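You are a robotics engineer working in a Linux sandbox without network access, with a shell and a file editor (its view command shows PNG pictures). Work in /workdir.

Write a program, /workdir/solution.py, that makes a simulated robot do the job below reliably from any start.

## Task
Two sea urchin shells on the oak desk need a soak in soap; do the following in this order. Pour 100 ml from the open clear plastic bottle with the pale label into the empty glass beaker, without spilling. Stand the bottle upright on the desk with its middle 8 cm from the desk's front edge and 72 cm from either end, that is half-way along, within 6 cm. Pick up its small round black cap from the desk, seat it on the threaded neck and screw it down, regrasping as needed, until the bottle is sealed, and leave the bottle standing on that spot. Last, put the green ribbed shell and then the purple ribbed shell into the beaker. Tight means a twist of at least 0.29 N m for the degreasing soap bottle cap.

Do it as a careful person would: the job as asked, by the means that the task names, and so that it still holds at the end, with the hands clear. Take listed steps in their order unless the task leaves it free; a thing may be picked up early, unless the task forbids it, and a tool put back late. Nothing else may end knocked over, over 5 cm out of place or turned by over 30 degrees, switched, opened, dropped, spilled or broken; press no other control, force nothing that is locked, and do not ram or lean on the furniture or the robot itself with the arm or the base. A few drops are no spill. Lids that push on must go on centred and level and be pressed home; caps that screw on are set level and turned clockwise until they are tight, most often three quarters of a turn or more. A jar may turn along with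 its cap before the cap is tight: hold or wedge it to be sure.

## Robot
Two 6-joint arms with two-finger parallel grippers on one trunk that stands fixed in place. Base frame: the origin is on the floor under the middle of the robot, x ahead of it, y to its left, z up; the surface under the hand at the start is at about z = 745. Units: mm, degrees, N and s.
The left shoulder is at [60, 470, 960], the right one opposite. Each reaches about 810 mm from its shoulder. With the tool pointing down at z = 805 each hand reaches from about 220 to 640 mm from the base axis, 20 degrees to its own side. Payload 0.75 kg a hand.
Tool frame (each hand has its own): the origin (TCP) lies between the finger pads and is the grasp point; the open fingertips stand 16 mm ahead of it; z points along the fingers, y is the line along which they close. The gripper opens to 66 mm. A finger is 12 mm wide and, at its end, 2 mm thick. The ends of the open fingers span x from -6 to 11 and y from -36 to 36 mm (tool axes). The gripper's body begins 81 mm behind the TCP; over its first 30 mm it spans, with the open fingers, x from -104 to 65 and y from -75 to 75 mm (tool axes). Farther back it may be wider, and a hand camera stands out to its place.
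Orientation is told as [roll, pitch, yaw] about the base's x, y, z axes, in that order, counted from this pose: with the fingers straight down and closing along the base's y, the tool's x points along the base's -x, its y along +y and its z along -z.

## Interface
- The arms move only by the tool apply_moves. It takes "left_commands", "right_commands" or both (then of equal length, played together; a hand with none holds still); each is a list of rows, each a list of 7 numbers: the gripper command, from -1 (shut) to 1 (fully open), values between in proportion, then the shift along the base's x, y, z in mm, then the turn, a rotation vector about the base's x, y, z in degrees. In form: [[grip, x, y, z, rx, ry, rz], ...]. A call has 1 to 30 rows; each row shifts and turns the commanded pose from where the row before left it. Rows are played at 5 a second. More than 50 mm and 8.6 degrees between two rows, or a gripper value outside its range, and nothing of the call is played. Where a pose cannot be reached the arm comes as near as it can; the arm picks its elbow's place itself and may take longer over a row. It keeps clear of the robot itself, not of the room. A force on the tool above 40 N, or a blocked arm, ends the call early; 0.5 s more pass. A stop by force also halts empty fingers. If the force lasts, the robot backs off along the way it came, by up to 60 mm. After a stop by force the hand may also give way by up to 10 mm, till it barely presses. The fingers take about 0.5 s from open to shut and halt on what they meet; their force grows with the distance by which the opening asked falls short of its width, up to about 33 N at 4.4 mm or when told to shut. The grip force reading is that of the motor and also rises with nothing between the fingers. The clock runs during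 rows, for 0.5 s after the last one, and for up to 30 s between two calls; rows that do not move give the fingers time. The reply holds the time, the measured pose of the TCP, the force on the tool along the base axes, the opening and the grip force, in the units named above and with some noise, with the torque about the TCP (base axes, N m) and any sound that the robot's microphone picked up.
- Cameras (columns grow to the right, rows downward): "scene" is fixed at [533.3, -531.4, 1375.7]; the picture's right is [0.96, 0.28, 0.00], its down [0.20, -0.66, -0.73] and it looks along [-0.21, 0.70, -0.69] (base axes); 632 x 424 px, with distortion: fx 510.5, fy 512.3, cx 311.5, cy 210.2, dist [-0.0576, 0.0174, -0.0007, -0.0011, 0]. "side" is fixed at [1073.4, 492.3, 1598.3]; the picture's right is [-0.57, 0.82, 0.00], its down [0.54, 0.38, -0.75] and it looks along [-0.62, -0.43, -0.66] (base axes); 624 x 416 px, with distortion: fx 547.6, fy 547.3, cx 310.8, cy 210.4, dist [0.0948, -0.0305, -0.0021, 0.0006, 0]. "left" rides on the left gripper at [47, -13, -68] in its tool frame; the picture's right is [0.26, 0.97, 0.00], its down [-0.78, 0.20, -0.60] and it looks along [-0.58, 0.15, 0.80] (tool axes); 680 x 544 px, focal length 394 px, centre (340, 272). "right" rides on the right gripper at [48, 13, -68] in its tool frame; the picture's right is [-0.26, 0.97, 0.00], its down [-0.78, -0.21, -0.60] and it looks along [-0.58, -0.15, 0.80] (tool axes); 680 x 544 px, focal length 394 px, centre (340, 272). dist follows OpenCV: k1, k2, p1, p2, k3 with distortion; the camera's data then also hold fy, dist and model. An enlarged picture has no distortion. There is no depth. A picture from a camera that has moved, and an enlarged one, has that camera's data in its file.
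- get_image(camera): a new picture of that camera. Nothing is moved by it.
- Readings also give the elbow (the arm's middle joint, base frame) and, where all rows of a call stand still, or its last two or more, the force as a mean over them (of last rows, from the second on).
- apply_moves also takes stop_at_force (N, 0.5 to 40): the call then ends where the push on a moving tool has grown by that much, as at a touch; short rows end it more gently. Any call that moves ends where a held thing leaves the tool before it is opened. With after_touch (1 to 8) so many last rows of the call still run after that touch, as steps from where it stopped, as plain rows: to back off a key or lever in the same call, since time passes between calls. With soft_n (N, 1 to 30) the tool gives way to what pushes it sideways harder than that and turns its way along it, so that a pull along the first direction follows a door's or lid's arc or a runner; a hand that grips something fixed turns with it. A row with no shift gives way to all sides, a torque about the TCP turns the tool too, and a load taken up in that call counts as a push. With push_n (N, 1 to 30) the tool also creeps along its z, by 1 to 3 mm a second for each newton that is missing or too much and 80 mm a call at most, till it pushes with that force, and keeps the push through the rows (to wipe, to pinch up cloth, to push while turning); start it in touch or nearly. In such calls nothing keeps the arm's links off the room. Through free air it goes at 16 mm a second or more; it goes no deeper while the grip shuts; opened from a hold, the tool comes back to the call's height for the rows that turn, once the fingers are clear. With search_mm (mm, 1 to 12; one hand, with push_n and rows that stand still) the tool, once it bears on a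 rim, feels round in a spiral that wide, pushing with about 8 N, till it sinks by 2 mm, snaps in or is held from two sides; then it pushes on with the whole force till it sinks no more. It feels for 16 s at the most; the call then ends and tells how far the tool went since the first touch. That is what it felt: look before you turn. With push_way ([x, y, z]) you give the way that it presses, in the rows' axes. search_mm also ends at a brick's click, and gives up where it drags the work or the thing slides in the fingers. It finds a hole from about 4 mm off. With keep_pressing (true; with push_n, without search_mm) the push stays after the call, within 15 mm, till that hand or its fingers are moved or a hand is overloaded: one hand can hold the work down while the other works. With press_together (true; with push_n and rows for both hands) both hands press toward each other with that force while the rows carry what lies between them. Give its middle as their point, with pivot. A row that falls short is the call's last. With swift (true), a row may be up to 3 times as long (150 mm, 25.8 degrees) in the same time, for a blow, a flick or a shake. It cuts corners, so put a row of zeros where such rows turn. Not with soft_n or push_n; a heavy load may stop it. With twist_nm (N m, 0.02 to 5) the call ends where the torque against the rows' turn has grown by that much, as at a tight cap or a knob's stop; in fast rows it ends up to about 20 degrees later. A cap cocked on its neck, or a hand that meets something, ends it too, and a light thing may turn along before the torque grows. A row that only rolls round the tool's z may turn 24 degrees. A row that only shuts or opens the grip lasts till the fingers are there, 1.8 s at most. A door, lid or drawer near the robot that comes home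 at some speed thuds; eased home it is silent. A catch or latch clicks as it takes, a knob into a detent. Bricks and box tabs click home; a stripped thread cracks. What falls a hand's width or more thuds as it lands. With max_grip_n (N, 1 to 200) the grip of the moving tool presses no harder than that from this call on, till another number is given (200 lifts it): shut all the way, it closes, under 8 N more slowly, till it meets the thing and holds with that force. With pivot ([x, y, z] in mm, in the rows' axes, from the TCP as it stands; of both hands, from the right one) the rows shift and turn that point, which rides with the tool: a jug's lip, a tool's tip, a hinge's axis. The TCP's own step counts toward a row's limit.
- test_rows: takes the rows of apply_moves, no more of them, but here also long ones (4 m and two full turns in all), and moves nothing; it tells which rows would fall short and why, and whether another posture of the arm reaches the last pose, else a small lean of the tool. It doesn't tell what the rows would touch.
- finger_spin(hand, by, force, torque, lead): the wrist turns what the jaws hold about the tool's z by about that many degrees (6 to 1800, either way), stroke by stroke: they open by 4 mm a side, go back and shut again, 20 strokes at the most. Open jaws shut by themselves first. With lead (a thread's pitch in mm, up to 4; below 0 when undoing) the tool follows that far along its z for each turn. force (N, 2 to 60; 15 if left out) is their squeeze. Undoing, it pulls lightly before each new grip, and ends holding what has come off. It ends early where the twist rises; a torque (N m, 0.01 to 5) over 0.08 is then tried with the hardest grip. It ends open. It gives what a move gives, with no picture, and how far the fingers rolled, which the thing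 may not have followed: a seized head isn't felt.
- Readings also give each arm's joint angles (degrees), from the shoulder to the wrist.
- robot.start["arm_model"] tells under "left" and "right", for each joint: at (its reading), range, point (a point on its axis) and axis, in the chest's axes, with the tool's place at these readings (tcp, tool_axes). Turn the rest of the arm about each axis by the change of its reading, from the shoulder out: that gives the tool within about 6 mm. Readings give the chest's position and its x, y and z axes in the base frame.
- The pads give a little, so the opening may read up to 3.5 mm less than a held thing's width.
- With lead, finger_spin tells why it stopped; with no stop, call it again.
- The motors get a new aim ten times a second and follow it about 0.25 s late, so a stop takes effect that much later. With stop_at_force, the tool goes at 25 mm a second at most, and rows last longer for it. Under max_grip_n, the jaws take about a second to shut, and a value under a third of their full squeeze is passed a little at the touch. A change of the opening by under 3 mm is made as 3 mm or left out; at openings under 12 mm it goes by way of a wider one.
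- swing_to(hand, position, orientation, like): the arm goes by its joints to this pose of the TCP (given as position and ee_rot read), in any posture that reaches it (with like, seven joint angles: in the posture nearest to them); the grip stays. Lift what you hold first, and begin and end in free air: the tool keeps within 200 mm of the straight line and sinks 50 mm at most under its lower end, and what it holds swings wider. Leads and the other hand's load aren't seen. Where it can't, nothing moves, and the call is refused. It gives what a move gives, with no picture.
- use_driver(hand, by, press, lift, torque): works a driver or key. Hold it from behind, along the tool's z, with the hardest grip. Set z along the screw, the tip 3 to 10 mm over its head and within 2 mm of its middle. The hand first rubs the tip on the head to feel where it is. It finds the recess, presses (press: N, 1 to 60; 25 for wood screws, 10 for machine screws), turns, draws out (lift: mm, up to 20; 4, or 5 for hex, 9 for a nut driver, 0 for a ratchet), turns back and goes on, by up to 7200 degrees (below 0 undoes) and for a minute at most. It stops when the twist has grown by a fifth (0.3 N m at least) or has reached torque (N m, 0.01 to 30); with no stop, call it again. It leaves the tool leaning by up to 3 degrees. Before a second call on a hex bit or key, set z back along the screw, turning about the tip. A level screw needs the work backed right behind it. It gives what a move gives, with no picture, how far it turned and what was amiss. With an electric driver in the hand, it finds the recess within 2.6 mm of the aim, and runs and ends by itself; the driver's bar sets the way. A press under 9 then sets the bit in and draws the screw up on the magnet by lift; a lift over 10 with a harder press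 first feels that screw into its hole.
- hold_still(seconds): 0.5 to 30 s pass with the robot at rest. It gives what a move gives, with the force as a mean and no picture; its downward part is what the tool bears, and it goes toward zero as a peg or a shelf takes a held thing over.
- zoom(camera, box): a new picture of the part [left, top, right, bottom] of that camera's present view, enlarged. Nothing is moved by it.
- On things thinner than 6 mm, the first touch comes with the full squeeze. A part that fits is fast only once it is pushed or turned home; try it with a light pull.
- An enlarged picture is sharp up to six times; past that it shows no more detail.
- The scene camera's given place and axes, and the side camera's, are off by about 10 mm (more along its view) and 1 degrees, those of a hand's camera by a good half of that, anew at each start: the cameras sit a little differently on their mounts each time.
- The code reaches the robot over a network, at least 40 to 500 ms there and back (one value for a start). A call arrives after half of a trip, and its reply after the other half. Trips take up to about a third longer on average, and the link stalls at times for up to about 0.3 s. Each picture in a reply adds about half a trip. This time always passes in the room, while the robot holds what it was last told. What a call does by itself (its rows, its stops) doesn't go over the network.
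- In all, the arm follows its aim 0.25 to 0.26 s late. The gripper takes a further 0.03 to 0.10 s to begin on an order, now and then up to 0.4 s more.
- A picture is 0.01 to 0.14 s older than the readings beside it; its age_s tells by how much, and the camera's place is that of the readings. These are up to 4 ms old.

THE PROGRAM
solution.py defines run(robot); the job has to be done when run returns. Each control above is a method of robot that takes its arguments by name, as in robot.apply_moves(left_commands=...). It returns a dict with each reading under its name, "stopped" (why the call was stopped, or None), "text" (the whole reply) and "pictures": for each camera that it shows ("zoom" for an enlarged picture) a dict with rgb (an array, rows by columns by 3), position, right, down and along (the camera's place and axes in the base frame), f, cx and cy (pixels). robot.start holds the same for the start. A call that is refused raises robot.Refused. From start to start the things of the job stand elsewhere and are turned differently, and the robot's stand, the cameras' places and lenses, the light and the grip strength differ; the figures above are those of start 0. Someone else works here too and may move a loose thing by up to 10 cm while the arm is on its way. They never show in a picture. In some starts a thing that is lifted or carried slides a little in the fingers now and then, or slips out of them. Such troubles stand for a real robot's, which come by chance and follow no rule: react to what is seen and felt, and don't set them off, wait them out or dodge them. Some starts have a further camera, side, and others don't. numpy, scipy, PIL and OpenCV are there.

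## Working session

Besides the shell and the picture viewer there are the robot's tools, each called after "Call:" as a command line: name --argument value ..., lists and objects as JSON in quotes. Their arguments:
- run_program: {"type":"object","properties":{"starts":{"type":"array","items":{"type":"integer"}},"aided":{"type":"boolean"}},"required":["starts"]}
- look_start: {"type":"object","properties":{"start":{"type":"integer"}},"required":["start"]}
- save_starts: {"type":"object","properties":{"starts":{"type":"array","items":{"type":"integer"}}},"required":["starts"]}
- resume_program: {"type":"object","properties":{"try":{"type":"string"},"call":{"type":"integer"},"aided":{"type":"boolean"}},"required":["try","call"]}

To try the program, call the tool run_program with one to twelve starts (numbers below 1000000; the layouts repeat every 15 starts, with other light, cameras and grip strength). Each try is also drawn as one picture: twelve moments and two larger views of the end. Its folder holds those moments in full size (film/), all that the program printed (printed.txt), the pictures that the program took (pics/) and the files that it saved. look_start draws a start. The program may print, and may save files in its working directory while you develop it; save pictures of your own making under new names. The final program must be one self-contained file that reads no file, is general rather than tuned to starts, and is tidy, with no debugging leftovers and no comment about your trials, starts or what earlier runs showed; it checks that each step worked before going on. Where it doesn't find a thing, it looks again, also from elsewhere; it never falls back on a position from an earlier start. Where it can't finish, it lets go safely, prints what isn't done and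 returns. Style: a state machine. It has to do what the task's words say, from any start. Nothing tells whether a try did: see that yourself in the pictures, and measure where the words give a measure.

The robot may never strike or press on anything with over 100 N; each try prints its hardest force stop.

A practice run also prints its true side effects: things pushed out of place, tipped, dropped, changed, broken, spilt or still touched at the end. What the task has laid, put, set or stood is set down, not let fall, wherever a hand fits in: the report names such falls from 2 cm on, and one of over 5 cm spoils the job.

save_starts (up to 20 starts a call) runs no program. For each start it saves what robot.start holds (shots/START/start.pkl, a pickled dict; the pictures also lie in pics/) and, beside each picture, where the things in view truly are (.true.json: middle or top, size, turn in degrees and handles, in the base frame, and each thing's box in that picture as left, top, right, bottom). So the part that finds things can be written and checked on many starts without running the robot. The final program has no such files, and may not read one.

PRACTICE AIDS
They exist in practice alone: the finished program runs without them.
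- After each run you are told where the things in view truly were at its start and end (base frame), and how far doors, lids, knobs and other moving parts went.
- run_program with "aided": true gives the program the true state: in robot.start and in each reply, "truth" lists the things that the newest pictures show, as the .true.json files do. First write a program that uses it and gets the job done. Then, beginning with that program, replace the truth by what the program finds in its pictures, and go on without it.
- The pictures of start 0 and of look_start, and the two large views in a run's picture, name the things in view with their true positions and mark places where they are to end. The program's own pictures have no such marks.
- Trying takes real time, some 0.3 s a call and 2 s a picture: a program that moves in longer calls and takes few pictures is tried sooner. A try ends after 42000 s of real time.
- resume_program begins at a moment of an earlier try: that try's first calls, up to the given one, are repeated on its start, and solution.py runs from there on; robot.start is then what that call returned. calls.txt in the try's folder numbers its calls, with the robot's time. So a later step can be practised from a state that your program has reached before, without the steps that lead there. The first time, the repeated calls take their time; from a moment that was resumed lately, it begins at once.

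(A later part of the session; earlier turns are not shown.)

```bash
cd /workdir && cat src/p30_calib.py src/p40_rig.py
```

```text
# ---------------------------------------------------------------------------
# Self-calibration
# ---------------------------------------------------------------------------

# How far off things may be: six joint zeros, then the camera's shift and turn.
ERROR_SPREAD = np.array([0.5, 0.4, 0.5, 2.0, 2.0, 5.0, 7.0, 7.0, 8.0, 0.6, 0.6, 0.6])


def features(view):
    grey = cv2.createCLAHE(2.0, (6, 6)).apply(cv2.cvtColor(view.rgb, cv2.COLOR_RGB2GRAY))
    sift = cv2.SIFT_create(2500, contrastThreshold=0.015, enable_precise_upscale=True)
    points, looks = sift.detectAndCompute(grey, None)
    if len(points) < 2:
        return np.zeros((2, 2)), np.zeros((2, 128), np.float32)
    return np.array([p.pt for p in points]), np.sqrt(looks / looks.sum(axis=1, keepdims=True))


def matched_rays(one, other, found_one, found_other, most=40):
    """Camera rays of the spots that two views share, or None if there are too few."""
    likeness = found_one[1] @ found_other[1].T
    index = np.arange(len(likeness))
    best = likeness.argmax(axis=1)
    mutual = likeness.argmax(axis=0)[best] == index
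    first = likeness[index, best]
    likeness[index, best] = -1.0
    good = mutual & (1.0 - first < 0.64 * (1.0 - likeness.max(axis=1)))
    pixels_a, pixels_b = found_one[0][good], found_other[0][best[good]]
    rays_a, rays_b = one.local_rays(pixels_a), other.local_rays(pixels_b)
    skew = np.cross(rays_a @ one.axes.T, rays_b @ other.axes.T) @ unit(other.origin - one.origin)
    on_fingers = np.linalg.norm(pixels_a - pixels_b, axis=1) < 4.0
    keep = (np.abs(skew) < 0.2) & ~on_fingers
    rays_a, rays_b, pixels_a = rays_a[keep], rays_b[keep], pixels_a[keep]
    if len(rays_a) < 12:
        return None
    _, fits = cv2.findEssentialMat(rays_a[:, :2] / rays_a[:, 2:], rays_b[:, :2] / rays_b[:, 2:],
                                   np.eye(3), cv2.USAC_MAGSAC, 0.999, 1.5 / one.focal[0])
    if fits is None or fits.sum() < 12:
        return None
    # Spread the chosen matches over the picture: one from each cell first.
    fits = np.flatnonzero(fits)
    cells = (pixels_a[fits] // 50) @ [1, 100]
    rank = np.array([np.sum(cells[:k] == cells[k]) for k in range(len(cells))])
    chosen = fits[np.argsort(rank, kind="stable")[:most]]
    return rays_a[chosen], rays_b[chosen]


class Calibration:
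    """Finds both arms' errors from the spots that pictures of the hand cameras share:
    with the right errors, the two rays to each spot meet."""

    def __init__(self, arms):
        self.arms = arms
        self.views, self.found, self.pairs = [], [], []
        self.covariance = np.diag(np.tile(ERROR_SPREAD, 2) ** 2)

    def add(self, view):
        found = features(view)
        for k, other in enumerate(self.views):
            if np.linalg.norm(other.origin - view.origin) > 20.0:
                rays = matched_rays(other, view, self.found[k], found)
                if rays:
                    self.pairs.append((np.full(len(rays[0]), k),
                                       np.full(len(rays[0]), len(self.views)), *rays))
        self.views.append(view)
        self.found.append(found)

    def solve(self):
        if not self.pairs:
            return
        first, second, rays_a, rays_b = map(np.concatenate, zip(*self.pairs))
        motor = np.array([v.motor for v in self.views])
        read_origin = np.array([v.read_origin for v in self.views])
        read_axes = np.array([v.read_axes for v in self.views])
        spread = np.tile(ERROR_SPREAD, 2)

        def misses(scaled):
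            origin, axes = read_origin.copy(), read_axes.copy()
            for arm, errors in zip(self.arms, (scaled * spread).reshape(2, -1)):
                own = np.array([v.arm is arm for v in self.views])
                origin[own], axes[own] = arm.true_camera(motor[own], origin[own], axes[own], errors)
            a = np.einsum("nij,nj->ni", axes[first], rays_a)
            b = np.einsum("nij,nj->ni", axes[second], rays_b)
            base = unit(origin[second] - origin[first])
            off_a, off_b = np.cross(base, a), np.cross(base, b)
            slope = np.sqrt(np.sum(off_a ** 2 + off_b ** 2, axis=1))
            return np.degrees(np.sum(off_a * b, axis=1) / np.maximum(slope, 0.1))

        scaled = np.zeros(len(spread))
        for reach in np.r_[np.geomspace(4.0, 0.1, 12), [0.1] * 4]:
            miss = misses(scaled)
            slopes = np.column_stack([(misses(scaled + step) - miss) / 1e-3
                                      for step in 1e-3 * np.eye(len(spread))])
            weight = 1.0 / (4.0 * (reach ** 2 + miss ** 2))
            normal = slopes.T @ (slopes * weight[:, None]) + np.eye(len(spread))
            scaled -= np.linalg.solve(normal, slopes.T @ (weight * miss) + scaled)
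        self.covariance = np.linalg.inv(normal) * np.outer(spread, spread)
        self.agreement = np.mean(np.abs(miss) < 0.25)
        for arm, errors in zip(self.arms, (scaled * spread).reshape(2, -1)):
            arm.zero, arm.mount = errors[:6], errors[6:]
        for view in self.views:
            view.place()

    def doubt(self, arm):
        """How well (mm) the fingertips' place is known as seen from the arm's camera."""
        first = 12 * self.arms.index(arm)
        return np.sqrt(np.diag(self.covariance)[first + 6:first + 9].max())


# ---------------------------------------------------------------------------
# Moving and looking
# ---------------------------------------------------------------------------

LEAST_BEND = 9.0            # of the wrist, for rows to steer it
BENT_ELBOW = 65.0           # with a straighter arm, friction reads as a large force


class Rig:
    """The robot's controls in terms of true joint angles and true camera poses."""

    def __init__(self, robot):
        self.robot = robot
        self.arms = [Arm(name, robot.start) for name in ("left", "right")]
        self.reply = robot.start

    def other(self, arm):
        return self.arms[1 - self.arms.index(arm)]

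    def call(self, control, **arguments):
        try:
            self.reply = getattr(self.robot, control)(**arguments)
        except self.robot.Refused as refusal:
            raise Setback(f"{control} was refused: {refusal}") from None
        for arm in self.arms:
            arm.read(self.reply)
        return self.reply

    def send(self, arm, orders, rest=0, **options):
        """Plays orders, then rest rows at the last one. The friction of an outstretched arm
        can read as a force that stops it; then it goes on from there, a few times at most."""
        orders, stops = np.vstack([orders, np.tile(orders[-1], (rest, 1))]), 0
        while len(orders):
            part, orders = np.split(arm.playable(orders), [30])
            self.call("apply_moves", **{arm.name + "_commands": arm.rows(part)}, **options)
            arm.order = part[-1]
            why = self.reply["stopped"] or (arm.astray and "it did not follow its orders")
            if why:
                log("STOP", why[:60], arm.order, arm.motor)
                self.anchor(arm)
                stops += 1
                if "left the tool" in why and arm.hold:
                    raise Missing(arm.hold.name, "has slipped out of the fingers")
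                if "force" not in why or arm.joints[2] > BENT_ELBOW or stops > 5:
                    raise Setback(f"the {arm.name} arm was stopped: {why}")
                orders = np.vstack([part[joint_distance(part, arm.order).argmin():], orders])

    def feel_down(self, arm):
        """Presses down lightly and feels round until what the hand holds sinks."""
        self.call("apply_moves", **{arm.name + "_commands": arm.rows([arm.order] * 4)},
                  push_n=10.0, search_mm=6.0, push_way=[0, 0, -1])
        log(self.reply["stopped"], self.reply["text"].splitlines()[-1])
        self.anchor(arm)

    def anchor(self, arm):
        """Gives the arm a known order where it is, after the robot has changed its order."""
        arm.resync()
        with contextlib.suppress(Setback):
            self.swing(arm, arm.order)

    def swing(self, arm, order):
        """Takes the arm by its joints to this order, which must be near."""
        place, axes = arm.kin.forward(order)
        orientation = Rotation.from_matrix(axes @ TOOL_DOWN.T).as_euler("xyz", degrees=True)
        self.call("swing_to", hand=arm.name, position=place.tolist(),
                  orientation=orientation.tolist(), like=arm.kin.to_reading(order))
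        arm.order = order
        if self.reply["stopped"]:
            arm.resync()
            raise Setback(f"the {arm.name} arm was stopped: {self.reply['stopped']}")

    def follow(self, arm, path, speed=30.0, rest=1):
        """Moves through the joint angles of path, at up to speed mm a row. Rows cannot
        steer a wrist that is nearly straight, so there the arm goes by short swings."""
        path = np.vstack([arm.joints, path])
        fine = np.vstack([np.linspace(a, b, 8, endpoint=False) for a, b in zip(path, path[1:])]
                         + [path[-1:]])
        places, axes = arm.kin.forward(fine)
        travel = np.linalg.norm(np.diff(places, axis=0), axis=1)
        turn = np.maximum(np.abs(np.diff(fine, axis=0)).max(axis=1), to_turned(axes))
        along = np.r_[0.0, np.cumsum(np.maximum(travel, 4.5 * turn) + 1e-6)]
        count = int(np.ceil(along[-1] / speed + 1.0))
        pace = np.minimum(np.minimum(np.arange(count) + 1, count - np.arange(count)), 2)
        stations = np.cumsum(pace) / pace.sum() * along[-1]
        orders = arm.orders_along(np.column_stack([np.interp(stations, along, column)
                                                   for column in fine.T]))
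        straight = np.abs(np.r_[arm.order[4], orders[:, 4]]) < LEAST_BEND - 2.0
        straight = straight[:-1] | straight[1:]
        for part in np.split(np.arange(count), np.flatnonzero(np.diff(straight)) + 1):
            if straight[part[0]]:
                for piece in np.array_split(part, len(part) // 4 + 1):
                    self.swing(arm, orders[piece[-1]])
            else:
                self.send(arm, orders[part], rest if part[-1] == count - 1 else 0)

    def settle(self, arm, joints, within=0.8):
        """Corrects the arm, in free air, until its tool is within so many mm of the aim."""
        place, axes = arm.kin.forward(joints)
        for _ in range(6):
            arm.learn()
            now_place, now_axes = arm.pose
            if (np.linalg.norm(now_place - place) < within
                    and np.linalg.norm(to_rotvec(now_axes @ axes.T)) < 0.6 * within):
                return
            self.send(arm, arm.orders_along([joints]), rest=3)

    def pause(self, seconds):
        self.call("hold_still", seconds=seconds)

    def set_grip(self, arm, opening, force=200.0):
        """Opens the fingers to so many mm; 0 shuts them on what they meet."""
        arm.grip = float(np.clip(opening / 33.0 - 1.0, -1.0, 1.0))
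        self.send(arm, arm.order[None], rest=6 if opening == 0 else 3, max_grip_n=force)

    def look(self, arm):
        return View(self.robot.get_image(camera=arm.name)["pictures"][arm.name], arm)

    def zoom(self, view, points):
        """An enlarged picture of these points, from the hand camera that took view."""
        pixels = view.project(points)
        size = view.rgb.shape[1::-1]
        half = np.maximum(np.ptp(pixels, axis=0) / 2.0 + 4.0, np.array(size) / 12.0)
        middle = (pixels.min(axis=0) + pixels.max(axis=0)) / 2.0
        box = np.clip([middle - half, middle + half], 0, size)
        if np.any(box[1] - box[0] < 30.0):
            return view
        reply = self.robot.zoom(camera=view.arm.name, box=box.astype(int).ravel().tolist())
        return View(reply["pictures"]["zoom"], view.arm)
```

```bash
cd /workdir && cat src/p50_sight.py src/p60_world.py
```

```text
# ---------------------------------------------------------------------------
# Finding things
# ---------------------------------------------------------------------------

# Cross-sections of a finger of the open gripper: z, x from and to, y from and to.
FINGER = [(16, -2, 8, 33, 35), (0, -9, 11, 33, 42), (-30, -21, 17, 36, 54),
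          (-50, -28, 26, 38, 60), (-66, -21, 19, 38, 60)]


def unhidden(view):
    """Mask of the pixels that the hand's own fingers do not hide."""
    mask = np.ones(view.rgb.shape[:2], np.uint8)
    place, axes = view.arm.kin.forward(view.motor + view.arm.zero)
    corners = np.array([(x, y + view.width / 2.0 - 33.0, z + 1.0) for z, x0, x1, y0, y1 in FINGER
                        for x in (x0 - 1, x1 + 1) for y in (y0 - 1, y1 + 1)])
    for side in (1, -1):
        local = (place + (corners * [1, side, 1]) @ axes.T - view.origin) @ view.axes
        pixels = local[:, :2] / np.maximum(local[:, 2:], 5.0) * view.focal + view.centre
        cv2.fillConvexPoly(mask, cv2.convexHull(pixels.astype(np.int32)), 0)
    return mask > 0


def tones(view):
    """Log brightness, log red/green and log blue/green; NaN behind the fingers."""
    if view.tones is None:
        logs = np.log(cv2.GaussianBlur(view.rgb.astype(np.float32), (0, 0), 0.7) + 8.0)
        red, green, blue = np.moveaxis(logs, -1, 0)
        view.tones = np.dstack([0.4 * red + 0.45 * green + 0.15 * blue, red - green, blue - green])
        view.tones[~unhidden(view)] = np.nan
    return view.tones


def sampled(image, pixels):
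    """The image at these pixels (an array of rows of them); NaN outside it."""
    return cv2.remap(image, pixels.astype(np.float32), None, cv2.INTER_LINEAR,
                     borderValue=(np.nan,) * 4)


def circle(radius, count, axis=UP):
    first = unit(np.cross(axis, heading(30.0) if abs(axis[2]) > 0.7 else UP))
    spokes = heading(np.arange(count) * 360.0 / count)
    return radius * spokes @ np.array([first, np.cross(axis, first), axis])


def darkness(tone):
    return -tone[..., 0]


def blackness(tone):
    return 0.7 * (tone[..., 2] - tone[..., 1] - tone[..., 0])


def greenness(tone):
    return -2.0 * (0.55 * tone[..., 1] + 0.45 * tone[..., 2])


def purpleness(tone):
    return np.minimum(-greenness(tone), 2.0 * tone[..., 1:].min(axis=-1) + 0.2).clip(-0.1)


class Ring:
    """A thin dark ring, by which a clear thing is found."""

    all_round = 0.3                 # the extra weight of its faintest quarter
    spans = (4.0, 1.2, 0.4)         # how far each round of the fit searches

    def __init__(self, height, radius, gap, fits):
        self.height, self.radius = height, radius
        self.least_fit, self.sure_fit = fits    # under sure_fit, one picture is not enough
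        self.radii = (radius - gap, radius, radius + gap)
        self.shade = darkness

    @staticmethod
    def contrast(inner, on, outer):
        return np.tanh((on - np.maximum(inner, outer)).clip(-0.03) / 0.3)

    def probes(self, view, centre, axis, span):
        return [circle(radius, 48, axis) for radius in self.radii]


class Lump:
    """A solid round thing that stands out by its shade. Its profile lists radius and
    height above the middle."""

    all_round = 2.0
    spans = (10.0, 3.5, 1.2, 0.4)

    def __init__(self, height, profile, shade, fits):
        self.height, self.profile, self.shade = height, profile, shade
        self.least_fit, self.sure_fit = fits
        self.radius = max(radius for radius, _ in profile)
        self.radii = (0.0, 0.65 * self.radius, self.radius + 10.0)

    @staticmethod
    def contrast(inner, on, outer):
        return np.tanh((np.minimum(inner, on) - outer).clip(-0.1) / 0.6)

    def probes(self, view, centre, axis, span):
        """Points just inside and just outside the outline that this view has of it."""
        surface = np.vstack([circle(r, 90, axis) + z * axis for r, z in self.profile])
        outward = circle(1.0, 48, unit(centre - view.origin))
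        outline = surface[(unit(centre + surface - view.origin) @ outward.T).argmax(axis=0)]
        gap = max(0.4 * span, np.linalg.norm(centre - view.origin) / view.focal[0])
        return [outline - 2.0 * gap * outward, outline - gap * outward, outline + gap * outward]


def scan(shape, views, low, high, z, step=1.25):
    """The few places, in a level rectangle at height z, where the views show the shape
    best, each with its score."""
    pad = int(shape.radii[-1] / step) + 2
    xs, ys = (np.arange(a - pad * step, b + pad * step, step) for a, b in zip(low, high))
    places = np.dstack([*np.meshgrid(xs, ys, indexing="ij"), np.full((len(xs), len(ys)), z)])
    shifts = [np.round(circle(radius / step, 16)[:, :2]).astype(int) + pad for radius in shape.radii]
    rows, cols = len(xs) - 2 * pad, len(ys) - 2 * pad
    total, seen = np.zeros((2, 16, rows, cols), np.float32)
    for view in views:
        laid = sampled(shape.shade(tones(view)), view.project(places))
        laid[level_distance(places, view.origin) > 1.7 * (view.origin[2] - z)] = np.nan
        for k, spoke in enumerate(zip(*shifts)):
            score = shape.contrast(*(laid[i:i + rows, j:j + cols] for i, j in spoke))
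            known = ~np.isnan(score)
            np.add(total[k], score, out=total[k], where=known)
            seen[k] += known
    spokes = np.sort(total / (seen + 1.0), axis=0)
    score = spokes.mean(axis=0) + shape.all_round * spokes[:4].mean(axis=0)
    peaks = (score == ndimage.maximum_filter(score, 25)) & (score > 0.65 * score.max())
    found = zip(places[pad:-pad, pad:-pad][peaks], score[peaks])
    return sorted(found, key=lambda peak: -peak[1])[:3]


def refine(shape, views, centre, axis=UP, free=LEVEL):
    """Shifts the shape along the free directions until it fits the views best. Gives its
    place, how well it fits (up to 1), and how many whole outlines of it were in sight."""
    steps = np.column_stack(grid(*[np.linspace(-1.0, 1.0, 9)] * len(free))) @ free
    for span in shape.spans:
        trials = centre + span * steps
        scores = np.hstack([shape.contrast(*(
            shape.shade(sampled(tones(view), view.project(trials[:, None] + probe)))
            for probe in shape.probes(view, centre, axis, span))) for view in views])
        seen = np.sum(~np.isnan(scores), axis=1)
        fit = np.nansum(scores, axis=1) / (seen + 4.0)
        centre = trials[fit.argmax()]
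    return centre, fit.max(), seen[fit.argmax()] / 48.0


def shell_profile(radius, height):
    lift = np.radians(np.arange(-60.0, 91.0, 15.0))
    return list(zip(radius * np.cos(lift), height / 2.0 * np.sin(lift)))


CAP_PROFILE = [(17.0, -8.0), (17.0, 8.0)]
CAPPED_BOTTLE = Lump(153.0, CAP_PROFILE, blackness, (0.2, 0.3))
SHAPES = {"purple shell": Lump(12.0, shell_profile(21.0, 25.0), purpleness, (0.2, 0.25)),
          "green shell": Lump(11.5, shell_profile(20.0, 24.0), greenness, (0.12, 0.16)),
          "cap": Lump(8.0, CAP_PROFILE, blackness, (0.27, 0.35)),
          "bottle": Ring(142.0, 15.3, 2.6, (0.2, 0.4)),
          "beaker": Ring(94.3, 34.8, 2.8, (0.12, 0.32))}


def warmth_at(view, places):
    """How much like oak these places look; NaN where the robot's plate hides them."""
    warmth = cv2.GaussianBlur(tones(view)[..., 1] - tones(view)[..., 2], (0, 0), 1.0)
    laid = sampled(warmth, view.project(places))
    drop = view.origin[2] - places[..., 2]
    over = view.origin + (places - view.origin) * ((view.origin[2] - PLATE[1, 2]) / drop)[..., None]
    hidden = ((np.minimum(over[..., 0], places[..., 0]) < PLATE[1, 0] + 15.0)
              & (np.abs(over[..., 1]) < PLATE[1, 1] + 15.0))
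    laid[hidden | (level_distance(places, view.origin) > 3.0 * drop)] = np.nan
    return laid


def seen_mean(values):
    """Mean over the views that show a value; near 0 where few do."""
    return np.nansum(values, axis=0) / (np.sum(~np.isnan(values), axis=0) + 0.5)


def front_edge(views, things, z):
    """The strongest straight border of oak in front of the things: a point on it, and
    the direction into the desk."""
    xs, ys = np.arange(0.0, 1100.0, 5.0), np.arange(-800.0, 900.0, 5.0)
    places = np.dstack([*np.meshgrid(xs, ys, indexing="ij"), np.full((len(xs), len(ys)), z)])
    slopes = seen_mean([np.tanh(np.array(np.gradient(warmth_at(v, places))) / 0.08) for v in views])
    steep = np.hypot(*slopes) > 0.1
    lines = []
    for inward in heading(np.arange(-75.0, 75.0, 0.5)):
        nearest = things[np.argmin(things @ inward)]
        bins = np.round((nearest - places[steep]) @ inward / 5.0).astype(int)
        votes = np.bincount(bins.clip(0, 70), slopes[:, steep].T @ inward[:2], 71)
        best = 1 + votes[1:-1].argmax()
        lines.append((votes[best], nearest - (5.0 * best - 4.0) * inward, inward))
    _, point, inward = max(lines, key=lambda line: line[0])
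    return np.r_[point[:2], z], inward


def edge_middle(views, point, inward):
    """The middle of the desk's front edge, and whether an end of it was clearly seen.
    The given point of the edge has oak on both sides of it."""
    along = np.arange(-1600.0, 1600.0, 5.0)
    stations = point + along[:, None] * np.cross(UP, inward)
    places = stations + np.array([10.0, 18.0, 26.0])[:, None, None] * inward
    warmth = np.array([warmth_at(view, places).mean(axis=0) for view in views])
    for arm in {view.arm for view in views}:
        own = np.array([view.arm is arm for view in views])
        warmth[own] -= np.nanmedian(warmth[own][:, np.abs(along) < 400.0])
    oak = seen_mean(np.clip(2.0 + warmth / 0.14, -1.0, 1.0))
    rise = np.tanh((np.roll(warmth, -2, axis=1) - np.roll(warmth, 2, axis=1)) / 0.25)
    half = int(DESK_LENGTH / 10.0)
    ends = np.array([np.roll(seen_mean(rise), half), -np.roll(seen_mean(rise), -half)])
    fit = np.convolve(oak, np.ones(2 * half + 1), "same") + 30.0 * ends.sum(axis=0)
    best = fit.argmax()
    rival = fit[np.abs(along - along[best]) > 30.0].max()
    log("edge", ends[:, best], fit[best] - rival)
    return stations[best], ends[:, best].max() > 0.55 and fit[best] > rival + 10.0


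# ---------------------------------------------------------------------------
# Keeping clear
# ---------------------------------------------------------------------------

# Balls (x, y, z, radius) that cover one open finger and the rest of the hand, tool axes.
FINGER_BALLS = np.array([(3, 35, 12, 5), (1, 38, 0, 9), (7, 42, -17, 10), (-7, 42, -17, 10),
                         (10, 46, -35, 11), (-13, 46, -35, 11), (14, 49, -54, 13),
                         (-17, 49, -54, 13), (8, 49, -70, 14), (-9, 49, -70, 14)], float)
HAND_BALLS = np.array([(-2, y, -93, 26) for y in (-54, -27, 0, 27, 54)]
                      + [(-5, 0, -125, 35), (-7, 0, -160, 35), (0, 0, -200, 42),
                         (-85, 0, -113, 31), (-50, 0, -120, 20)], float)
# Upright cylinders (radius, height) that cover each thing.
SOLIDS = {"bottle": [(30, 115), (24, 132), (17, 162)], "beaker": [(39, 95)], "cap": [(17, 16)],
          "green shell": [(21, 24)], "purple shell": [(22, 25)]}
PLATE = np.array([(-230, -595, 785), (190, 595, 835)], float)   # the arms stand on it
# How high office things are, by depth behind the front edge: papers, then keyboards.
CLUTTER = (250.0, 290.0), (4.0, 18.0)
WORK_DEPTH = 490.0          # tall ones stand farther back than this
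LEAST_ELBOW = 37.0
UNREACHABLE = -1000.0


@dataclass
class Desk:
    spot: np.ndarray        # where the bottle is to stand
    inward: np.ndarray

    def depth(self, points):
        """How far these points lie behind the front edge."""
        return (points - self.spot) @ self.inward + SPOT_DEPTH

    def point(self, along, depth):
        """The points so far to the left of the desk's middle and behind its front edge."""
        return (self.spot + np.multiply.outer(along, np.cross(UP, self.inward))
                + np.multiply.outer(depth - SPOT_DEPTH, self.inward))


class World:
    """Where things stand, and which poses and paths keep clear of them."""

    def __init__(self, arms):
        self.arms = arms
        self.top = DESK_HEIGHT
        self.desk = None
        self.places = {}    # the middle of the foot of each thing that stands on the desk
        self.random = np.random.default_rng(0)

    def leeway(self, name, feet):
        """The gap between the thing, if it stood at each of feet, and the nearest other."""
        gaps = [level_distance(feet, foot) - SOLIDS[name][0][0] - SOLIDS[other][0][0]
                for other, foot in self.places.items() if other != name]
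        return np.min([np.full(feet.shape[:-1], np.inf), *gaps], axis=0)

    def plausible(self, name, place):
        """Whether the thing can be there: on the desk, and not inside another thing."""
        return ((self.desk is None or 0.0 < self.desk.depth(place) < WORK_DEPTH - 100.0)
                and self.leeway(name, place) > -15.0)

    def fits(self, name, foot):
        """Whether the thing stands at foot already, or has room to be stood there."""
        return np.array_equal(self.places.get(name), foot) or self.leeway(name, foot) > 12.0

    def free_spots(self, name):
        """Bare places near the desk's front for a thing; those nearest to both arms first."""
        feet = self.desk.point(*grid(np.arange(-340.0, 121.0, 30.0), np.arange(70.0, 201.0, 30.0)))
        feet[:, 2] = self.top
        leeway = self.leeway(name, feet)
        reach = np.max([level_distance(feet, arm.kin.shoulder) for arm in self.arms], axis=0)
        order = np.argsort(reach + 2.0 * (80.0 - leeway).clip(0.0))
        return feet[order[leeway[order] > 30.0]]

    def imagined(self, name, foot):
        """The world as it would be with the thing standing at foot."""
        world = copy.copy(self)
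        world.places = {**self.places, name: foot}
        return world

    @staticmethod
    def balls(arm, joints, opening=None, load=None):
        """Centres and radii of balls over the arm, and how many of them, at the head of
        the list, belong to its fingers and their load."""
        finger = FINGER_BALLS + [0, (arm.width if opening is None else opening) / 2 - 33, 0, 0]
        load = arm.load if load is None else load
        camera = np.r_[arm.camera + [4.0, 0.0, -9.0], 18.0]
        local = np.vstack([finger, finger * [1, -1, 1, 1], load, HAND_BALLS, camera])
        place, axes, elbow, wrist = (part[..., None, :] for part in arm.kin.chain(joints))
        share = np.linspace(0.0, 0.85, 6)[:, None]
        centres = np.concatenate([place + local[:, :3] @ flipped(axes[..., 0, :]),
                                  elbow + share * (wrist - elbow),
                                  elbow + 0.6 * share * (arm.kin.shoulder - elbow)], axis=-2)
        return centres, np.r_[local[:, 3], [38.0] * 6, [45.0] * 6], 2 * len(finger) + len(load)

    def gaps(self, centres, radii, ignore=(), crowd=None):
        """How far each ball is from the nearest thing, or ball of the crowd."""
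        gap = np.linalg.norm(centres - centres.clip(*PLATE), axis=-1)
        for name, foot in self.places.items():
            if name not in ignore:
                apart = level_distance(centres, foot)
                for radius, height in SOLIDS[name]:
                    out, up = apart - radius, centres[..., 2] - foot[2] - height
                    gap = np.minimum(gap, np.hypot(out.clip(0), up.clip(0)))
        if crowd is not None:
            points = np.nan_to_num(centres).reshape(-1, 3)
            sizes = np.broadcast_to(crowd[1], crowd[0].shape[:-1]).ravel()
            apart = [(cdist(batch, crowd[0].reshape(-1, 3)) - sizes).min(axis=1)
                     for batch in np.array_split(points, len(points) // 2000 + 1)]
            gap = np.minimum(gap, np.concatenate(apart).reshape(gap.shape))
        return gap - radii

    def crowd(self, arm):
        """The balls of the other arm as it stands."""
        other = self.arms[1 - self.arms.index(arm)]
        return self.balls(other, other.joints)

    def room(self, arm, joints, opening=None, load=None, ignore=(), low=False, crowd=None):
        """The least clearance of the arm in each of these postures. With low, the fingers
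        and their load may come down to the desk."""
        lowest, highest = arm.kin.limits.T + arm.zero
        fits = np.all((joints > lowest + 3.0) & (joints < highest - 3.0), axis=-1)
        fits &= (joints[..., 2] > LEAST_ELBOW) & (np.abs(joints[..., 0]) < 110.0)
        if load is None and arm.hold and arm.hold.name == "bottle":
            fits &= (arm.kin.forward(joints)[1] @ arm.hold.axis)[..., 2] > 0.8     # upright enough
        centres, radii, tips = self.balls(arm, joints[fits], opening, load)
        depth = self.desk.depth(centres) + radii if self.desk else CLUTTER[0][1]
        floor = centres[..., 2] - radii - self.top - np.interp(depth, *CLUTTER)
        if low:
            floor[..., :tips] = np.inf
        gap = np.minimum(self.gaps(centres, radii, ignore, crowd),
                         np.minimum(2.0 * floor, WORK_DEPTH - depth))   # heights are known best
        room = np.full(fits.shape, UNREACHABLE)
        room[fits] = gap.min(axis=-1)
        return room

    def route(self, arm, goal):
        """Postures that lead the arm to goal through free air, or None."""
        crowd = self.crowd(arm)
        ends = np.array([arm.joints, goal])
        room = self.room(arm, ends, crowd=crowd)
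        if room[1] < 0.0:
            return None
        places, axes = arm.kin.forward(ends[:, None])
        lifted = arm.kin.inverse(places + np.outer([30.0, 80.0, 150.0, 240.0], UP), axes,
                                 np.sign(ends[:, 4:5]))
        raised = ends[:, None] - np.outer([5.0, 12.0, 24.0], [0, 1, 0, 0, 0, 0])
        near = np.vstack([*raised, *lifted, arm.home])
        near = near[~np.isnan(near).any(axis=1)]
        for margin, count in ((25.0, 80), (25.0, 160), (14.0, 160), (7.0, 160)):
            margin = min(margin, room.min() - 3.0)
            one, other = self.random.choice(near, (2, count))
            strewn = (one + self.random.random((count, 1)) * (other - one)
                      + self.random.normal(0.0, 1.0, (count, 6)) * [20, 15, 20, 15, 25, 15])
            nodes = np.vstack([near, strewn])
            nodes = np.vstack([ends, nodes[self.room(arm, nodes, crowd=crowd) > margin]])
            path = shortest_chain(nodes, lambda line: self.room(arm, line, crowd=crowd).min() > margin)
            if path is not None:
                return path
        return None

    def vantages(self, arm, target, distances, elevations, ignore=(), crowd=None, breadth=15.0):
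        """Free postures from which the arm's camera has a clear sight of target, and the
        camera's place in each. Elevation is the angle by which the sight slopes down."""
        crowd = self.crowd(arm) if crowd is None else crowd
        azimuth, elevation, distance, spin, bend = grid(
            np.arange(-180, 180, 15), elevations, distances, np.arange(-150, 151, 30), (1, -1))
        sight = tool_axes(azimuth, elevation, spin)
        aside = np.cross(unit(BEST_SIGHT - arm.camera), UP)
        axes = sight @ from_rotvec(unit(aside) * np.degrees(np.arcsin(np.linalg.norm(aside))))
        eyes = target - distance[:, None] * sight[..., 2]
        joints = arm.kin.inverse(eyes - axes @ arm.camera, axes, bend)
        keep = ((joints[:, 2] > LEAST_ELBOW + 8.0) & (np.abs(joints[:, 3]) < 100.0)
                & (np.abs(joints[:, 4]) > 12.0) & (eyes[:, 0] > PLATE[1, 0]))
        joints, eyes = joints[keep], eyes[keep]
        keep = self.room(arm, joints, crowd=crowd) > 30.0
        joints, eyes = joints[keep], eyes[keep]
        short = np.linspace(35.0, np.linalg.norm(target - eyes, axis=1), 14).T     # of the target
        line = target + short[..., None] * unit(eyes - target)[:, None]
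        radii = breadth * (1.0 - short / short[:, -1:])
        keep = self.gaps(line, radii, ignore, crowd).min(axis=-1) > 0.0
        return joints[keep], eyes[keep]


def shortest_chain(nodes, is_free):
    """The postures that lead from the first node to the second along free lines, or None."""
    lengths = joint_distance(nodes[:, None], nodes) + 5.0
    for _ in range(300):
        total, before = dijkstra(lengths, indices=1, return_predecessors=True)
        if np.isinf(total[0]):
            break
        chain = [0]
        while chain[-1] != 1:
            chain.append(before[chain[-1]])
        for a, b in zip(chain, chain[1:]):
            if not is_free(np.linspace(nodes[a], nodes[b], int(lengths[a, b] / 1.5) + 2)[1:]):
                lengths[a, b] = lengths[b, a] = np.inf
                break
        else:
            return nodes[chain[1:]]
    return None
```

```bash
cd /workdir && cat src/p70_crew.py src/p75_hold.py src/p78_handle.py
```

```text
# ---------------------------------------------------------------------------
# Moving among the things, and keeping track of them
# ---------------------------------------------------------------------------

# The left hand's survey poses (x, y, z, azimuth, dip); the right hand's are their mirror.
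SURVEY = [(330, 300, 1090, -30, 105), (330, 120, 1080, 20, 100), (450, 180, 1000, 100, 95),
          (350, 420, 1100, 45, 80), (300, 200, 1000, 0, 60), (330, 30, 980, -30, 80),
          (380, 260, 990, -85, 55), (400, 100, 1040, -90, 95), (470, 170, 1000, -170, 90),
          (420, 250, 980, -20, 100)]
# From how far (mm) and how steeply (degrees) things are looked at.
CLOSE_SIGHTS = (170.0, 220.0, 280.0, 350.0, 430.0), (42.0, 55.0, 70.0, 85.0)
RIM_SIGHTS = (220.0, 280.0, 350.0, 430.0, 520.0, 600.0), (35.0, 45.0, 55.0, 70.0, 85.0)
SLANT_SIGHTS = (220.0, 280.0, 350.0, 430.0, 520.0), (26.0, 35.0, 45.0, 52.0)
FAR_SIGHTS = (330.0, 390.0, 450.0), (55.0, 70.0, 85.0)
WORK_AREA = np.array([(215.0, -460.0), (760.0, 500.0)])


def around(place, reach):
    return place[:2] - reach, place[:2] + reach


class Crew(Rig):
    """Both arms with their knowledge of the desk."""

    def __init__(self, robot):
        super().__init__(robot)
        self.world = World(self.arms)
        self.calibration = Calibration(self.arms)
        self.shapes = dict(SHAPES)

    def go(self, arm, joints, within=None):
        """Takes the arm to this posture through free air."""
        path = self.world.route(arm, joints)
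        if path is None:
            raise Setback(f"the {arm.name} arm has no free way")
        self.follow(arm, path, rest=3)
        if within:
            self.settle(arm, joints, within)

    def park(self, arm):
        if joint_distance(arm.joints, arm.home) > 5.0:
            self.go(arm, arm.home)

    def glide(self, arm, place, axes=None, speed=12.0, rest=2):
        """Moves the tool straight to a pose, with no regard to what it may touch."""
        poses = [arm.pose, (place, arm.pose[1] if axes is None else axes)]
        path = arm.kin.straight(poses, np.sign(arm.joints[4]))
        if np.isnan(path).any():
            raise Setback(f"the {arm.name} arm cannot reach that far")
        self.follow(arm, path, speed, rest)

    def look_at(self, arm, target, distances, elevations, ignore=(), unlike=(), crowd=None):
        """A picture of target from a near vantage, away from those of the views in unlike."""
        joints, eyes = self.world.vantages(arm, target, distances, elevations, ignore, crowd)
        cost = (joint_distance(joints, arm.joints) + 0.5 * np.linalg.norm(eyes - target, axis=1)
                + 400.0 * (0.8 - unit(eyes - target)[:, 2]).clip(0.0)
                + 3.0 * (BENT_ELBOW - joints[:, 2]).clip(0.0))
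        for view in unlike:
            cost += 300.0 * (unit(eyes - target) @ unit(view.origin - target) - 0.6).clip(0.0)
        for choice in joints[np.argsort(cost)[:4]]:
            path = self.world.route(arm, choice)
            if path is not None:
                self.follow(arm, path, rest=4)
                arm.learn()
                return self.look(arm)
        return None

    def nearest_first(self, place):
        return sorted(self.arms, key=lambda arm: level_distance(arm.kin.shoulder, place))

    def calibrate(self):
        for arm in self.arms:
            self.park(arm)
        for arm in self.arms:
            for x, y, z, azimuth, dip in SURVEY:
                joints = arm.kin.inverse(np.array([x, arm.side * y, z], float),
                                         tool_axes(arm.side * azimuth, dip))
                self.follow(arm, [joints], speed=35.0, rest=4)
                arm.learn()
                self.calibration.add(self.look(arm))
            self.follow(arm, [arm.home], speed=35.0)
        self.calibration.solve()

    def spot(self, name, views, foot_z, area=WORK_AREA, free=LEVEL):
        """Where the views show the thing standing at this height, or None."""
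        shape, best, found = self.shapes[name], 0.0, None
        for rough, score in scan(shape, views, *area, foot_z + shape.height):
            centre, fit, seen = refine(shape, views, rough, free=free)
            log("spot", name, len(views), centre, "%.2f %.2f %.1f" % (score, fit, seen))
            if (fit > (shape.least_fit if seen > 1.5 else shape.sure_fit) and seen > 0.7
                    and score * fit > best and self.world.plausible(name, centre)):
                best, found = score * fit, centre - shape.height * UP
        return found

    def find_things(self):
        """Looks for all things in the survey's pictures, and notes the desk's height."""
        world = self.world
        for name in SHAPES:
            foot = self.spot(name, self.calibration.views, world.top, free=np.eye(3))
            if foot is not None:
                world.places[name] = foot
                world.top = np.median([foot[2] for foot in world.places.values()])
        if not world.places:
            raise Setback("none of the things was found")

    def search(self, name, busy=()):
        """Looks for the thing from higher up: round its last place, then all over the desk."""
        world, views = self.world, []
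        last = world.places.get(name)
        tour = [] if last is None else [(last, around(last, 160.0))] * 3
        tour += [(world.desk.point(along, depth), WORK_AREA) for depth in (200.0, 110.0, 280.0)
                 for along in (40.0, -120.0, 200.0, -280.0)]
        for target, area in tour:
            for arm in self.nearest_first(target):
                view = None if arm in busy else self.look_at(arm, target, *FAR_SIGHTS, (name,),
                                                             views[-2:])
                if view:
                    views.append(view)
                    self.park(arm)
                    for some in (views[-1:], views[-3:]):
                        foot = self.spot(name, some, world.top, area)
                        if foot is not None:
                            world.places[name] = foot
                            return True
                    break
        return False

    def measure(self, name, foot, arm, sights=CLOSE_SIGHTS, crowd=None):
        """Where this arm's camera sees the thing that should be at foot (None if it does
        not), and the last picture that it took."""
        shape, views, found = self.shapes[name], [], None
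        centre = foot + shape.height * UP
        while found is None and len(views) < 3:
            view = self.look_at(arm, centre, *sights, (name,), views, crowd)
            if view is None:
                raise Setback(f"the {arm.name} hand gets no sight of the {name}")
            if np.linalg.norm(view.origin - centre) > 250.0:
                close = self.zoom(view, centre + circle(shape.radius + 30.0, 8))
                found = self.spot(name, [close], foot[2], around(foot, 15.0))
                if found is not None:
                    return found, close
            views.append(view)
            found = self.spot(name, [view], foot[2], around(foot, 130.0))
            if found is None and len(views) > 1:
                found = self.spot(name, views, foot[2], around(foot, 130.0))
        return found, views[-1]

    def locate(self, name, arm):
        """Notes the thing's place as this arm's camera sees it, and gives the picture."""
        noted = self.world.places[name]
        foot, view = self.measure(name, noted, arm)
        if foot is None:
            raise Missing(name)
        self.world.places[name] = foot
        if level_distance(foot, noted) > 20.0:
            raise Setback(f"the {name} has been moved")
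        return view

    def find_desk(self):
        """Finds the front edge, then looks along it until an end of it is clear."""
        things = np.array(list(self.world.places.values()))
        views = list(self.calibration.views)
        point, inward = front_edge(views, things, self.world.top)
        self.world.desk = Desk(point + SPOT_DEPTH * inward, inward)
        along = np.cross(UP, inward)
        point = point + along * ((things.mean(axis=0) - point) @ along)
        for out in (750.0, -750.0, 880.0, -880.0, 620.0, -620.0):
            target = point + out * along
            arm = self.nearest_first(target)[0]
            view = self.look_at(arm, target, (430, 520, 610, 700), (42, 50, 60, 75))
            if view:
                views.append(view)
                self.park(arm)
                middle, sure = edge_middle(views, point, inward)
                log("desk", out, middle + SPOT_DEPTH * inward, sure)
                if sure:
                    self.world.desk.spot = middle + SPOT_DEPTH * inward
                    return
        raise Setback("the ends of the desk were not found")


# ---------------------------------------------------------------------------
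# Ways to hold things
# ---------------------------------------------------------------------------

# Balls (height, radius) along the axis of each thing that is carried.
CARRIED = {"bottle": [(20, 32), (50, 32), (80, 32), (104, 30), (128, 21), (148, 18)],
           "cap": [(8, 18)], "green shell": [(12, 20)], "purple shell": [(12, 21)]}
# The squeeze for each thing, and the least and the most that the opening then reads.
GRIPS = {"bottle": (200.0, 46.0, 61.5), "cap": (14.0, 27.0, 37.0),
         "green shell": (6.0, 33.0, 45.0), "purple shell": (6.0, 35.0, 47.0)}
FULL_OPENING = 66.0
APPROACH = 65.0             # the last, straight part of the way to a thing
LIFT = 32.0                 # things are carried this far over the desk where they can be
SLIDE = 15.0                # about how far a thing slides in the fingers, if it does


@dataclass
class Hold:
    """How a thing sits in the fingers."""
    name: str
    upright: np.ndarray     # the tool's axes when it stands upright, at azimuth 0
    foot: np.ndarray        # the middle of its foot, tool axes
    bend: float             # the posture of the wrist
    taken_from: np.ndarray | None = None

    @classmethod
    def planned(cls, name, dip, height, gripped_at, bend):
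        """The thing's axis, at this height, passes through gripped_at (tool axes)."""
        upright = tool_axes(0.0, dip)
        return cls(name, upright, np.array(gripped_at) - height * (UP @ upright), bend)

    @property
    def axis(self):
        return UP @ self.upright

    @property
    def load(self):
        return np.array([np.r_[self.foot + z * self.axis, r] for z, r in CARRIED[self.name]])

    def pose(self, foot, azimuth):
        """The tool's pose that stands the thing's foot there."""
        axes = axis_turn(2, azimuth) @ self.upright
        return foot - axes @ self.foot, axes

    def point(self, pose, height=0.0):
        """Where the thing's axis is at this height, for this pose of the tool."""
        return pose[0] + pose[1] @ (self.foot + height * self.axis)

    def azimuth(self, axes):
        return bearing((axes @ self.upright.T)[..., 0])


def fingertip_holds(name):
    """Holds of a low thing from above, each with a cost that grows with the hand's slant."""
    return [(Hold.planned(name, dip, SHAPES[name].height, (2.0, 0.0, 11.0), bend),
             (90.0 - dip) / 6.0)
            for dip in (90.0, 82.0, 74.0, 66.0, 58.0, 52.0) for bend in (1.0, -1.0)]


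def azimuths_for(arm, place, spread=60.0):
    """Directions in which the hand may point at this place, and how awkward each is."""
    offsets = np.arange(-spread, spread + 1.0, 5.0)
    return bearing(place - arm.kin.shoulder) + offsets, (offsets / 25.0) ** 2


def way_cost(world, arm, joints, least=6.0, **options):
    """How poor each way (a row of postures) is; infinite if it is blocked or jerky."""
    room = world.room(arm, joints, low=True, **options).min(axis=-1)
    smooth = np.abs(np.diff(joints, axis=-2)).max(axis=(-1, -2)) < 40.0
    stretch = ((62.0 - joints[..., 2].min(axis=-1)).clip(0.0) / 7.0) ** 2
    bend = np.abs(joints[..., 4] - arm.zero[4]).min(axis=-1)
    cost = ((30.0 - room).clip(0.0) / 6.0) ** 2 + stretch + (17.0 - bend).clip(0.0) / 2.0
    return np.where(smooth & (room > least) & (bend > LEAST_BEND), cost, np.inf)


def approaches(world, arm, hold, foot, **options):
    """Azimuths from which the open hand can reach the thing along its z, and their costs."""
    azimuths, cost = azimuths_for(arm, foot, 60.0 if hold.name == "bottle" else 100.0)
    place, axes = hold.pose(foot, azimuths[:, None])
    joints = arm.kin.inverse(place - np.linspace(0.0, APPROACH, 4)[:, None] * axes[..., 2], axes,
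                             hold.bend)
    cost += way_cost(world, arm, joints, opening=FULL_OPENING, load=NO_LOAD, ignore=(hold.name,),
                     **options)
    return azimuths, cost if world.fits(hold.name, foot) else cost + np.inf


@dataclass
class Grasp:
    cost: float
    arm: Arm
    hold: Hold
    foot: np.ndarray
    azimuth: float


def grasp_at(world, arm, hold, foot, extra=0.0, **options):
    """The best way for this arm to have this hold on a thing that stands at foot."""
    azimuths, costs = approaches(world, arm, hold, foot, **options)
    return Grasp(costs.min() + extra, arm, hold, foot, azimuths[costs.argmin()])


def least_cost(ways):
    return min((way.cost for way in ways), default=np.inf)


def cheapest(ways, what, failure=Setback):
    best = min(ways, key=lambda way: way.cost, default=None)
    if best is None or not np.isfinite(best.cost):
        raise failure(f"there is no way to {what}")
    return best


def carrying_path(world, arm, place, axes):
    """Postures that take the held thing, upright and as low as it can go, to this pose of
    the tool: up, across or round what is in the way, and down. None if there is no way."""
    (start, start_axes), hold = arm.pose, arm.hold
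    crowd = world.crowd(arm)
    halfway = from_rotvec(to_rotvec(axes @ start_axes.T) / 2.0) @ start_axes
    aside = np.cross(UP, unit((place - start) * [1, 1, 0]))
    lowest = max(start[2], place[2], world.top + LIFT - (axes @ hold.foot)[2])
    best, best_cost = None, np.inf
    for rise, detour in itertools.product((0, 20, 45, 75, 110, 150), (0, 50, -50, 100, -100, 160, -160)):
        if 0.1 * rise + 0.01 * abs(detour) < best_cost:
            via = (start + place) / 2.0 + detour * aside
            level = [(np.r_[point[:2], lowest + rise], turn)
                     for point, turn in ((start, start_axes), (via, halfway), (place, axes))]
            path = arm.kin.straight([(start, start_axes), *level, (place, axes)], hold.bend)
            room = world.room(arm, path, low=True, crowd=crowd)
            wanted = min(room[0], room[-1], 22.0) - 2.0
            cost = 0.1 * rise + 0.01 * abs(detour) + max(wanted - room.min(), 0.0)
            if (room.min() > max(min(wanted, 8.0), -50.0) and cost < best_cost
                    and np.abs(np.diff(path, axis=0)).max() < 20.0
                    and np.abs(path[:, 4] - arm.zero[4]).min() > LEAST_BEND - 1.0):
                best, best_cost = path, cost
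    return best


# ---------------------------------------------------------------------------
# Picking up and setting down
# ---------------------------------------------------------------------------

class Handler(Crew):
    """A crew that also picks things up and sets them down."""

    def confirm(self, name, views, free=LEVEL, foot=None):
        """Checks that the views show the thing about where it is noted; gives its place."""
        shape = self.shapes[name]
        noted = (self.world.places[name] if foot is None else foot) + shape.height * UP
        centre, fit, seen = refine(shape, views, noted, free=free)
        log("confirm", name, len(views), centre - noted, "%.2f %.1f" % (fit, seen))
        if fit < shape.least_fit or seen < 0.45:
            raise Missing(name)
        return centre - shape.height * UP

    def grasp(self, way):
        """Measures the thing's place, reaches for it and shuts the fingers on it."""
        arm, hold, places = way.arm, way.hold, self.world.places
        self.set_grip(arm, FULL_OPENING)
        afar = self.locate(hold.name, arm)
        place, axes = hold.pose(places[hold.name], way.azimuth)
        self.go(arm, arm.kin.inverse(place - APPROACH * axes[:, 2], axes, hold.bend), within=2.0)
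        near = self.look(arm)
        self.confirm(hold.name, [near], near.axes.T[:2])
        if unit(near.origin - place) @ unit(afar.origin - place) < 0.9:
            places[hold.name] = self.confirm(hold.name, [afar, near], np.eye(3))
        else:
            places[hold.name] = self.confirm(hold.name, [near])
        place, axes = hold.pose(places[hold.name], way.azimuth)
        self.ease(arm, place - (45.0 if hold.name == "bottle" else 22.0) * axes[:, 2], axes)
        self.confirm(hold.name, [self.look(arm)], near.axes.T[:2])
        self.ease(arm, place - 6.0 * axes[:, 2], axes)      # settling must not meet the desk
        self.glide(arm, place, axes, speed=3.0)
        self.squeeze(arm, hold.name)

    def pick_up(self, way):
        self.grasp(way)
        arm, foot = way.arm, self.world.places.pop(way.hold.name)
        place, axes = arm.pose
        centred = (foot - place) @ axes * [1.0, 0.0, 1.0]
        log("in hand less planned", centred - way.hold.foot)
        arm.hold = replace(way.hold, foot=centred, taken_from=foot)
        self.glide(arm, place + LIFT * UP, rest=3)
        arm.learn()
        self.check_hold(arm)

    def ease(self, arm, place, axes, within=1.0):
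        """Glides slowly to a pose in free air and settles there."""
        self.glide(arm, place, axes, speed=8.0)
        self.settle(arm, arm.solve(place, axes), within)

    def squeeze(self, arm, name, force=None):
        usual, least, most = GRIPS[name]
        self.set_grip(arm, 0.0, force or usual)
        log("squeeze", name, arm.width, self.reply[arm.name + "_gripper_force"])
        if not least < arm.width < most:
            raise Missing(name, "is not between the fingers")

    def check_hold(self, arm):
        if arm.width < GRIPS[arm.hold.name][1]:
            raise Missing(arm.hold.name, "has slipped out of the fingers")

    def shift_in_hand(self, arm, view):
        """How far the hand's own camera shows a small thing to be from its place in the
        fingers, tool axes. It is 0 if the picture does not tell."""
        hold, shape, (_, axes) = arm.hold, SHAPES[arm.hold.name], arm.pose
        expected = hold.point(arm.pose, shape.height)
        centre, fit, seen = refine(shape, [view], expected, axes @ hold.axis, axes.T[:2])
        log("in hand", hold.name, (centre - expected) @ axes, "%.2f %.1f" % (fit, seen))
        return (centre - expected) @ axes * (fit > shape.sure_fit and seen > 0.3)

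    def carry(self, arm, place, axes):
        """Takes the held thing to this pose of the tool, low over the desk if it can."""
        goal = arm.kin.inverse(place, axes, arm.hold.bend)
        path = carrying_path(self.world, arm, place, axes)
        if path is None:
            path = self.world.route(arm, goal)
        if path is None:
            raise BadHold(f"there is no free way for the {arm.hold.name}")
        self.follow(arm, path, speed=20.0, rest=3)
        self.settle(arm, goal, 1.5)
        self.check_hold(arm)

    def set_down(self, arm, foot, azimuth):
        """Lowers the held thing until the desk bears it, and lets go of it."""
        place, axes = arm.hold.pose(foot, azimuth)
        self.carry(arm, place + 26.0 * UP, axes)
        for height in np.arange(18.0, -30.0, -4.0):
            self.glide(arm, place + height * UP, axes, speed=4.0, rest=1)
            if (arm.pose[0] - place)[2] > height + 4.0:
                break
        log("touched at", height, arm.pose[0] - place, arm.force)
        self.let_go(arm)

    def put_back(self, arm):
        """Sets the held thing, which may hang lower than it did, down on a free place: where
        it was taken from, or near there."""
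        hold = arm.hold
        feet = np.vstack([hold.taken_from, self.world.free_spots(hold.name)])
        ways = [grasp_at(self.world, arm, hold, foot, 0.2 * level_distance(foot, hold.taken_from))
                for foot in feet]
        way = cheapest(ways, f"lay the {hold.name} down")
        arm.hold = replace(hold, foot=hold.foot - SLIDE * hold.axis)
        self.set_down(arm, way.foot, way.azimuth)

    def let_go(self, arm):
        """Opens the fingers and draws the hand back, noting the place of what it held."""
        if arm.hold:
            self.world.places[arm.hold.name] = np.r_[arm.hold.point(arm.pose)[:2], self.world.top]
            arm.hold = None
        self.set_grip(arm, FULL_OPENING)
        place, axes = arm.pose
        self.glide(arm, place - APPROACH * axes[:, 2])

    def withdraw(self, arm):
        """Takes a hand that holds nothing back and up, out of the way of all things."""
        if joint_distance(arm.joints, arm.home) > 5.0:
            with contextlib.suppress(Setback):
                if arm.hold or arm.pose[0][2] < self.world.top + 200.0:
                    self.let_go(arm)
                    raised = arm.joints - [0.0, 15.0, 0.0, 0.0, 0.0, 0.0]
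                    if self.world.room(arm, raised[None], crowd=self.world.crowd(arm)) > 10.0:
                        self.follow(arm, [raised])
            self.set_grip(arm, FULL_OPENING)
            self.park(arm)
```

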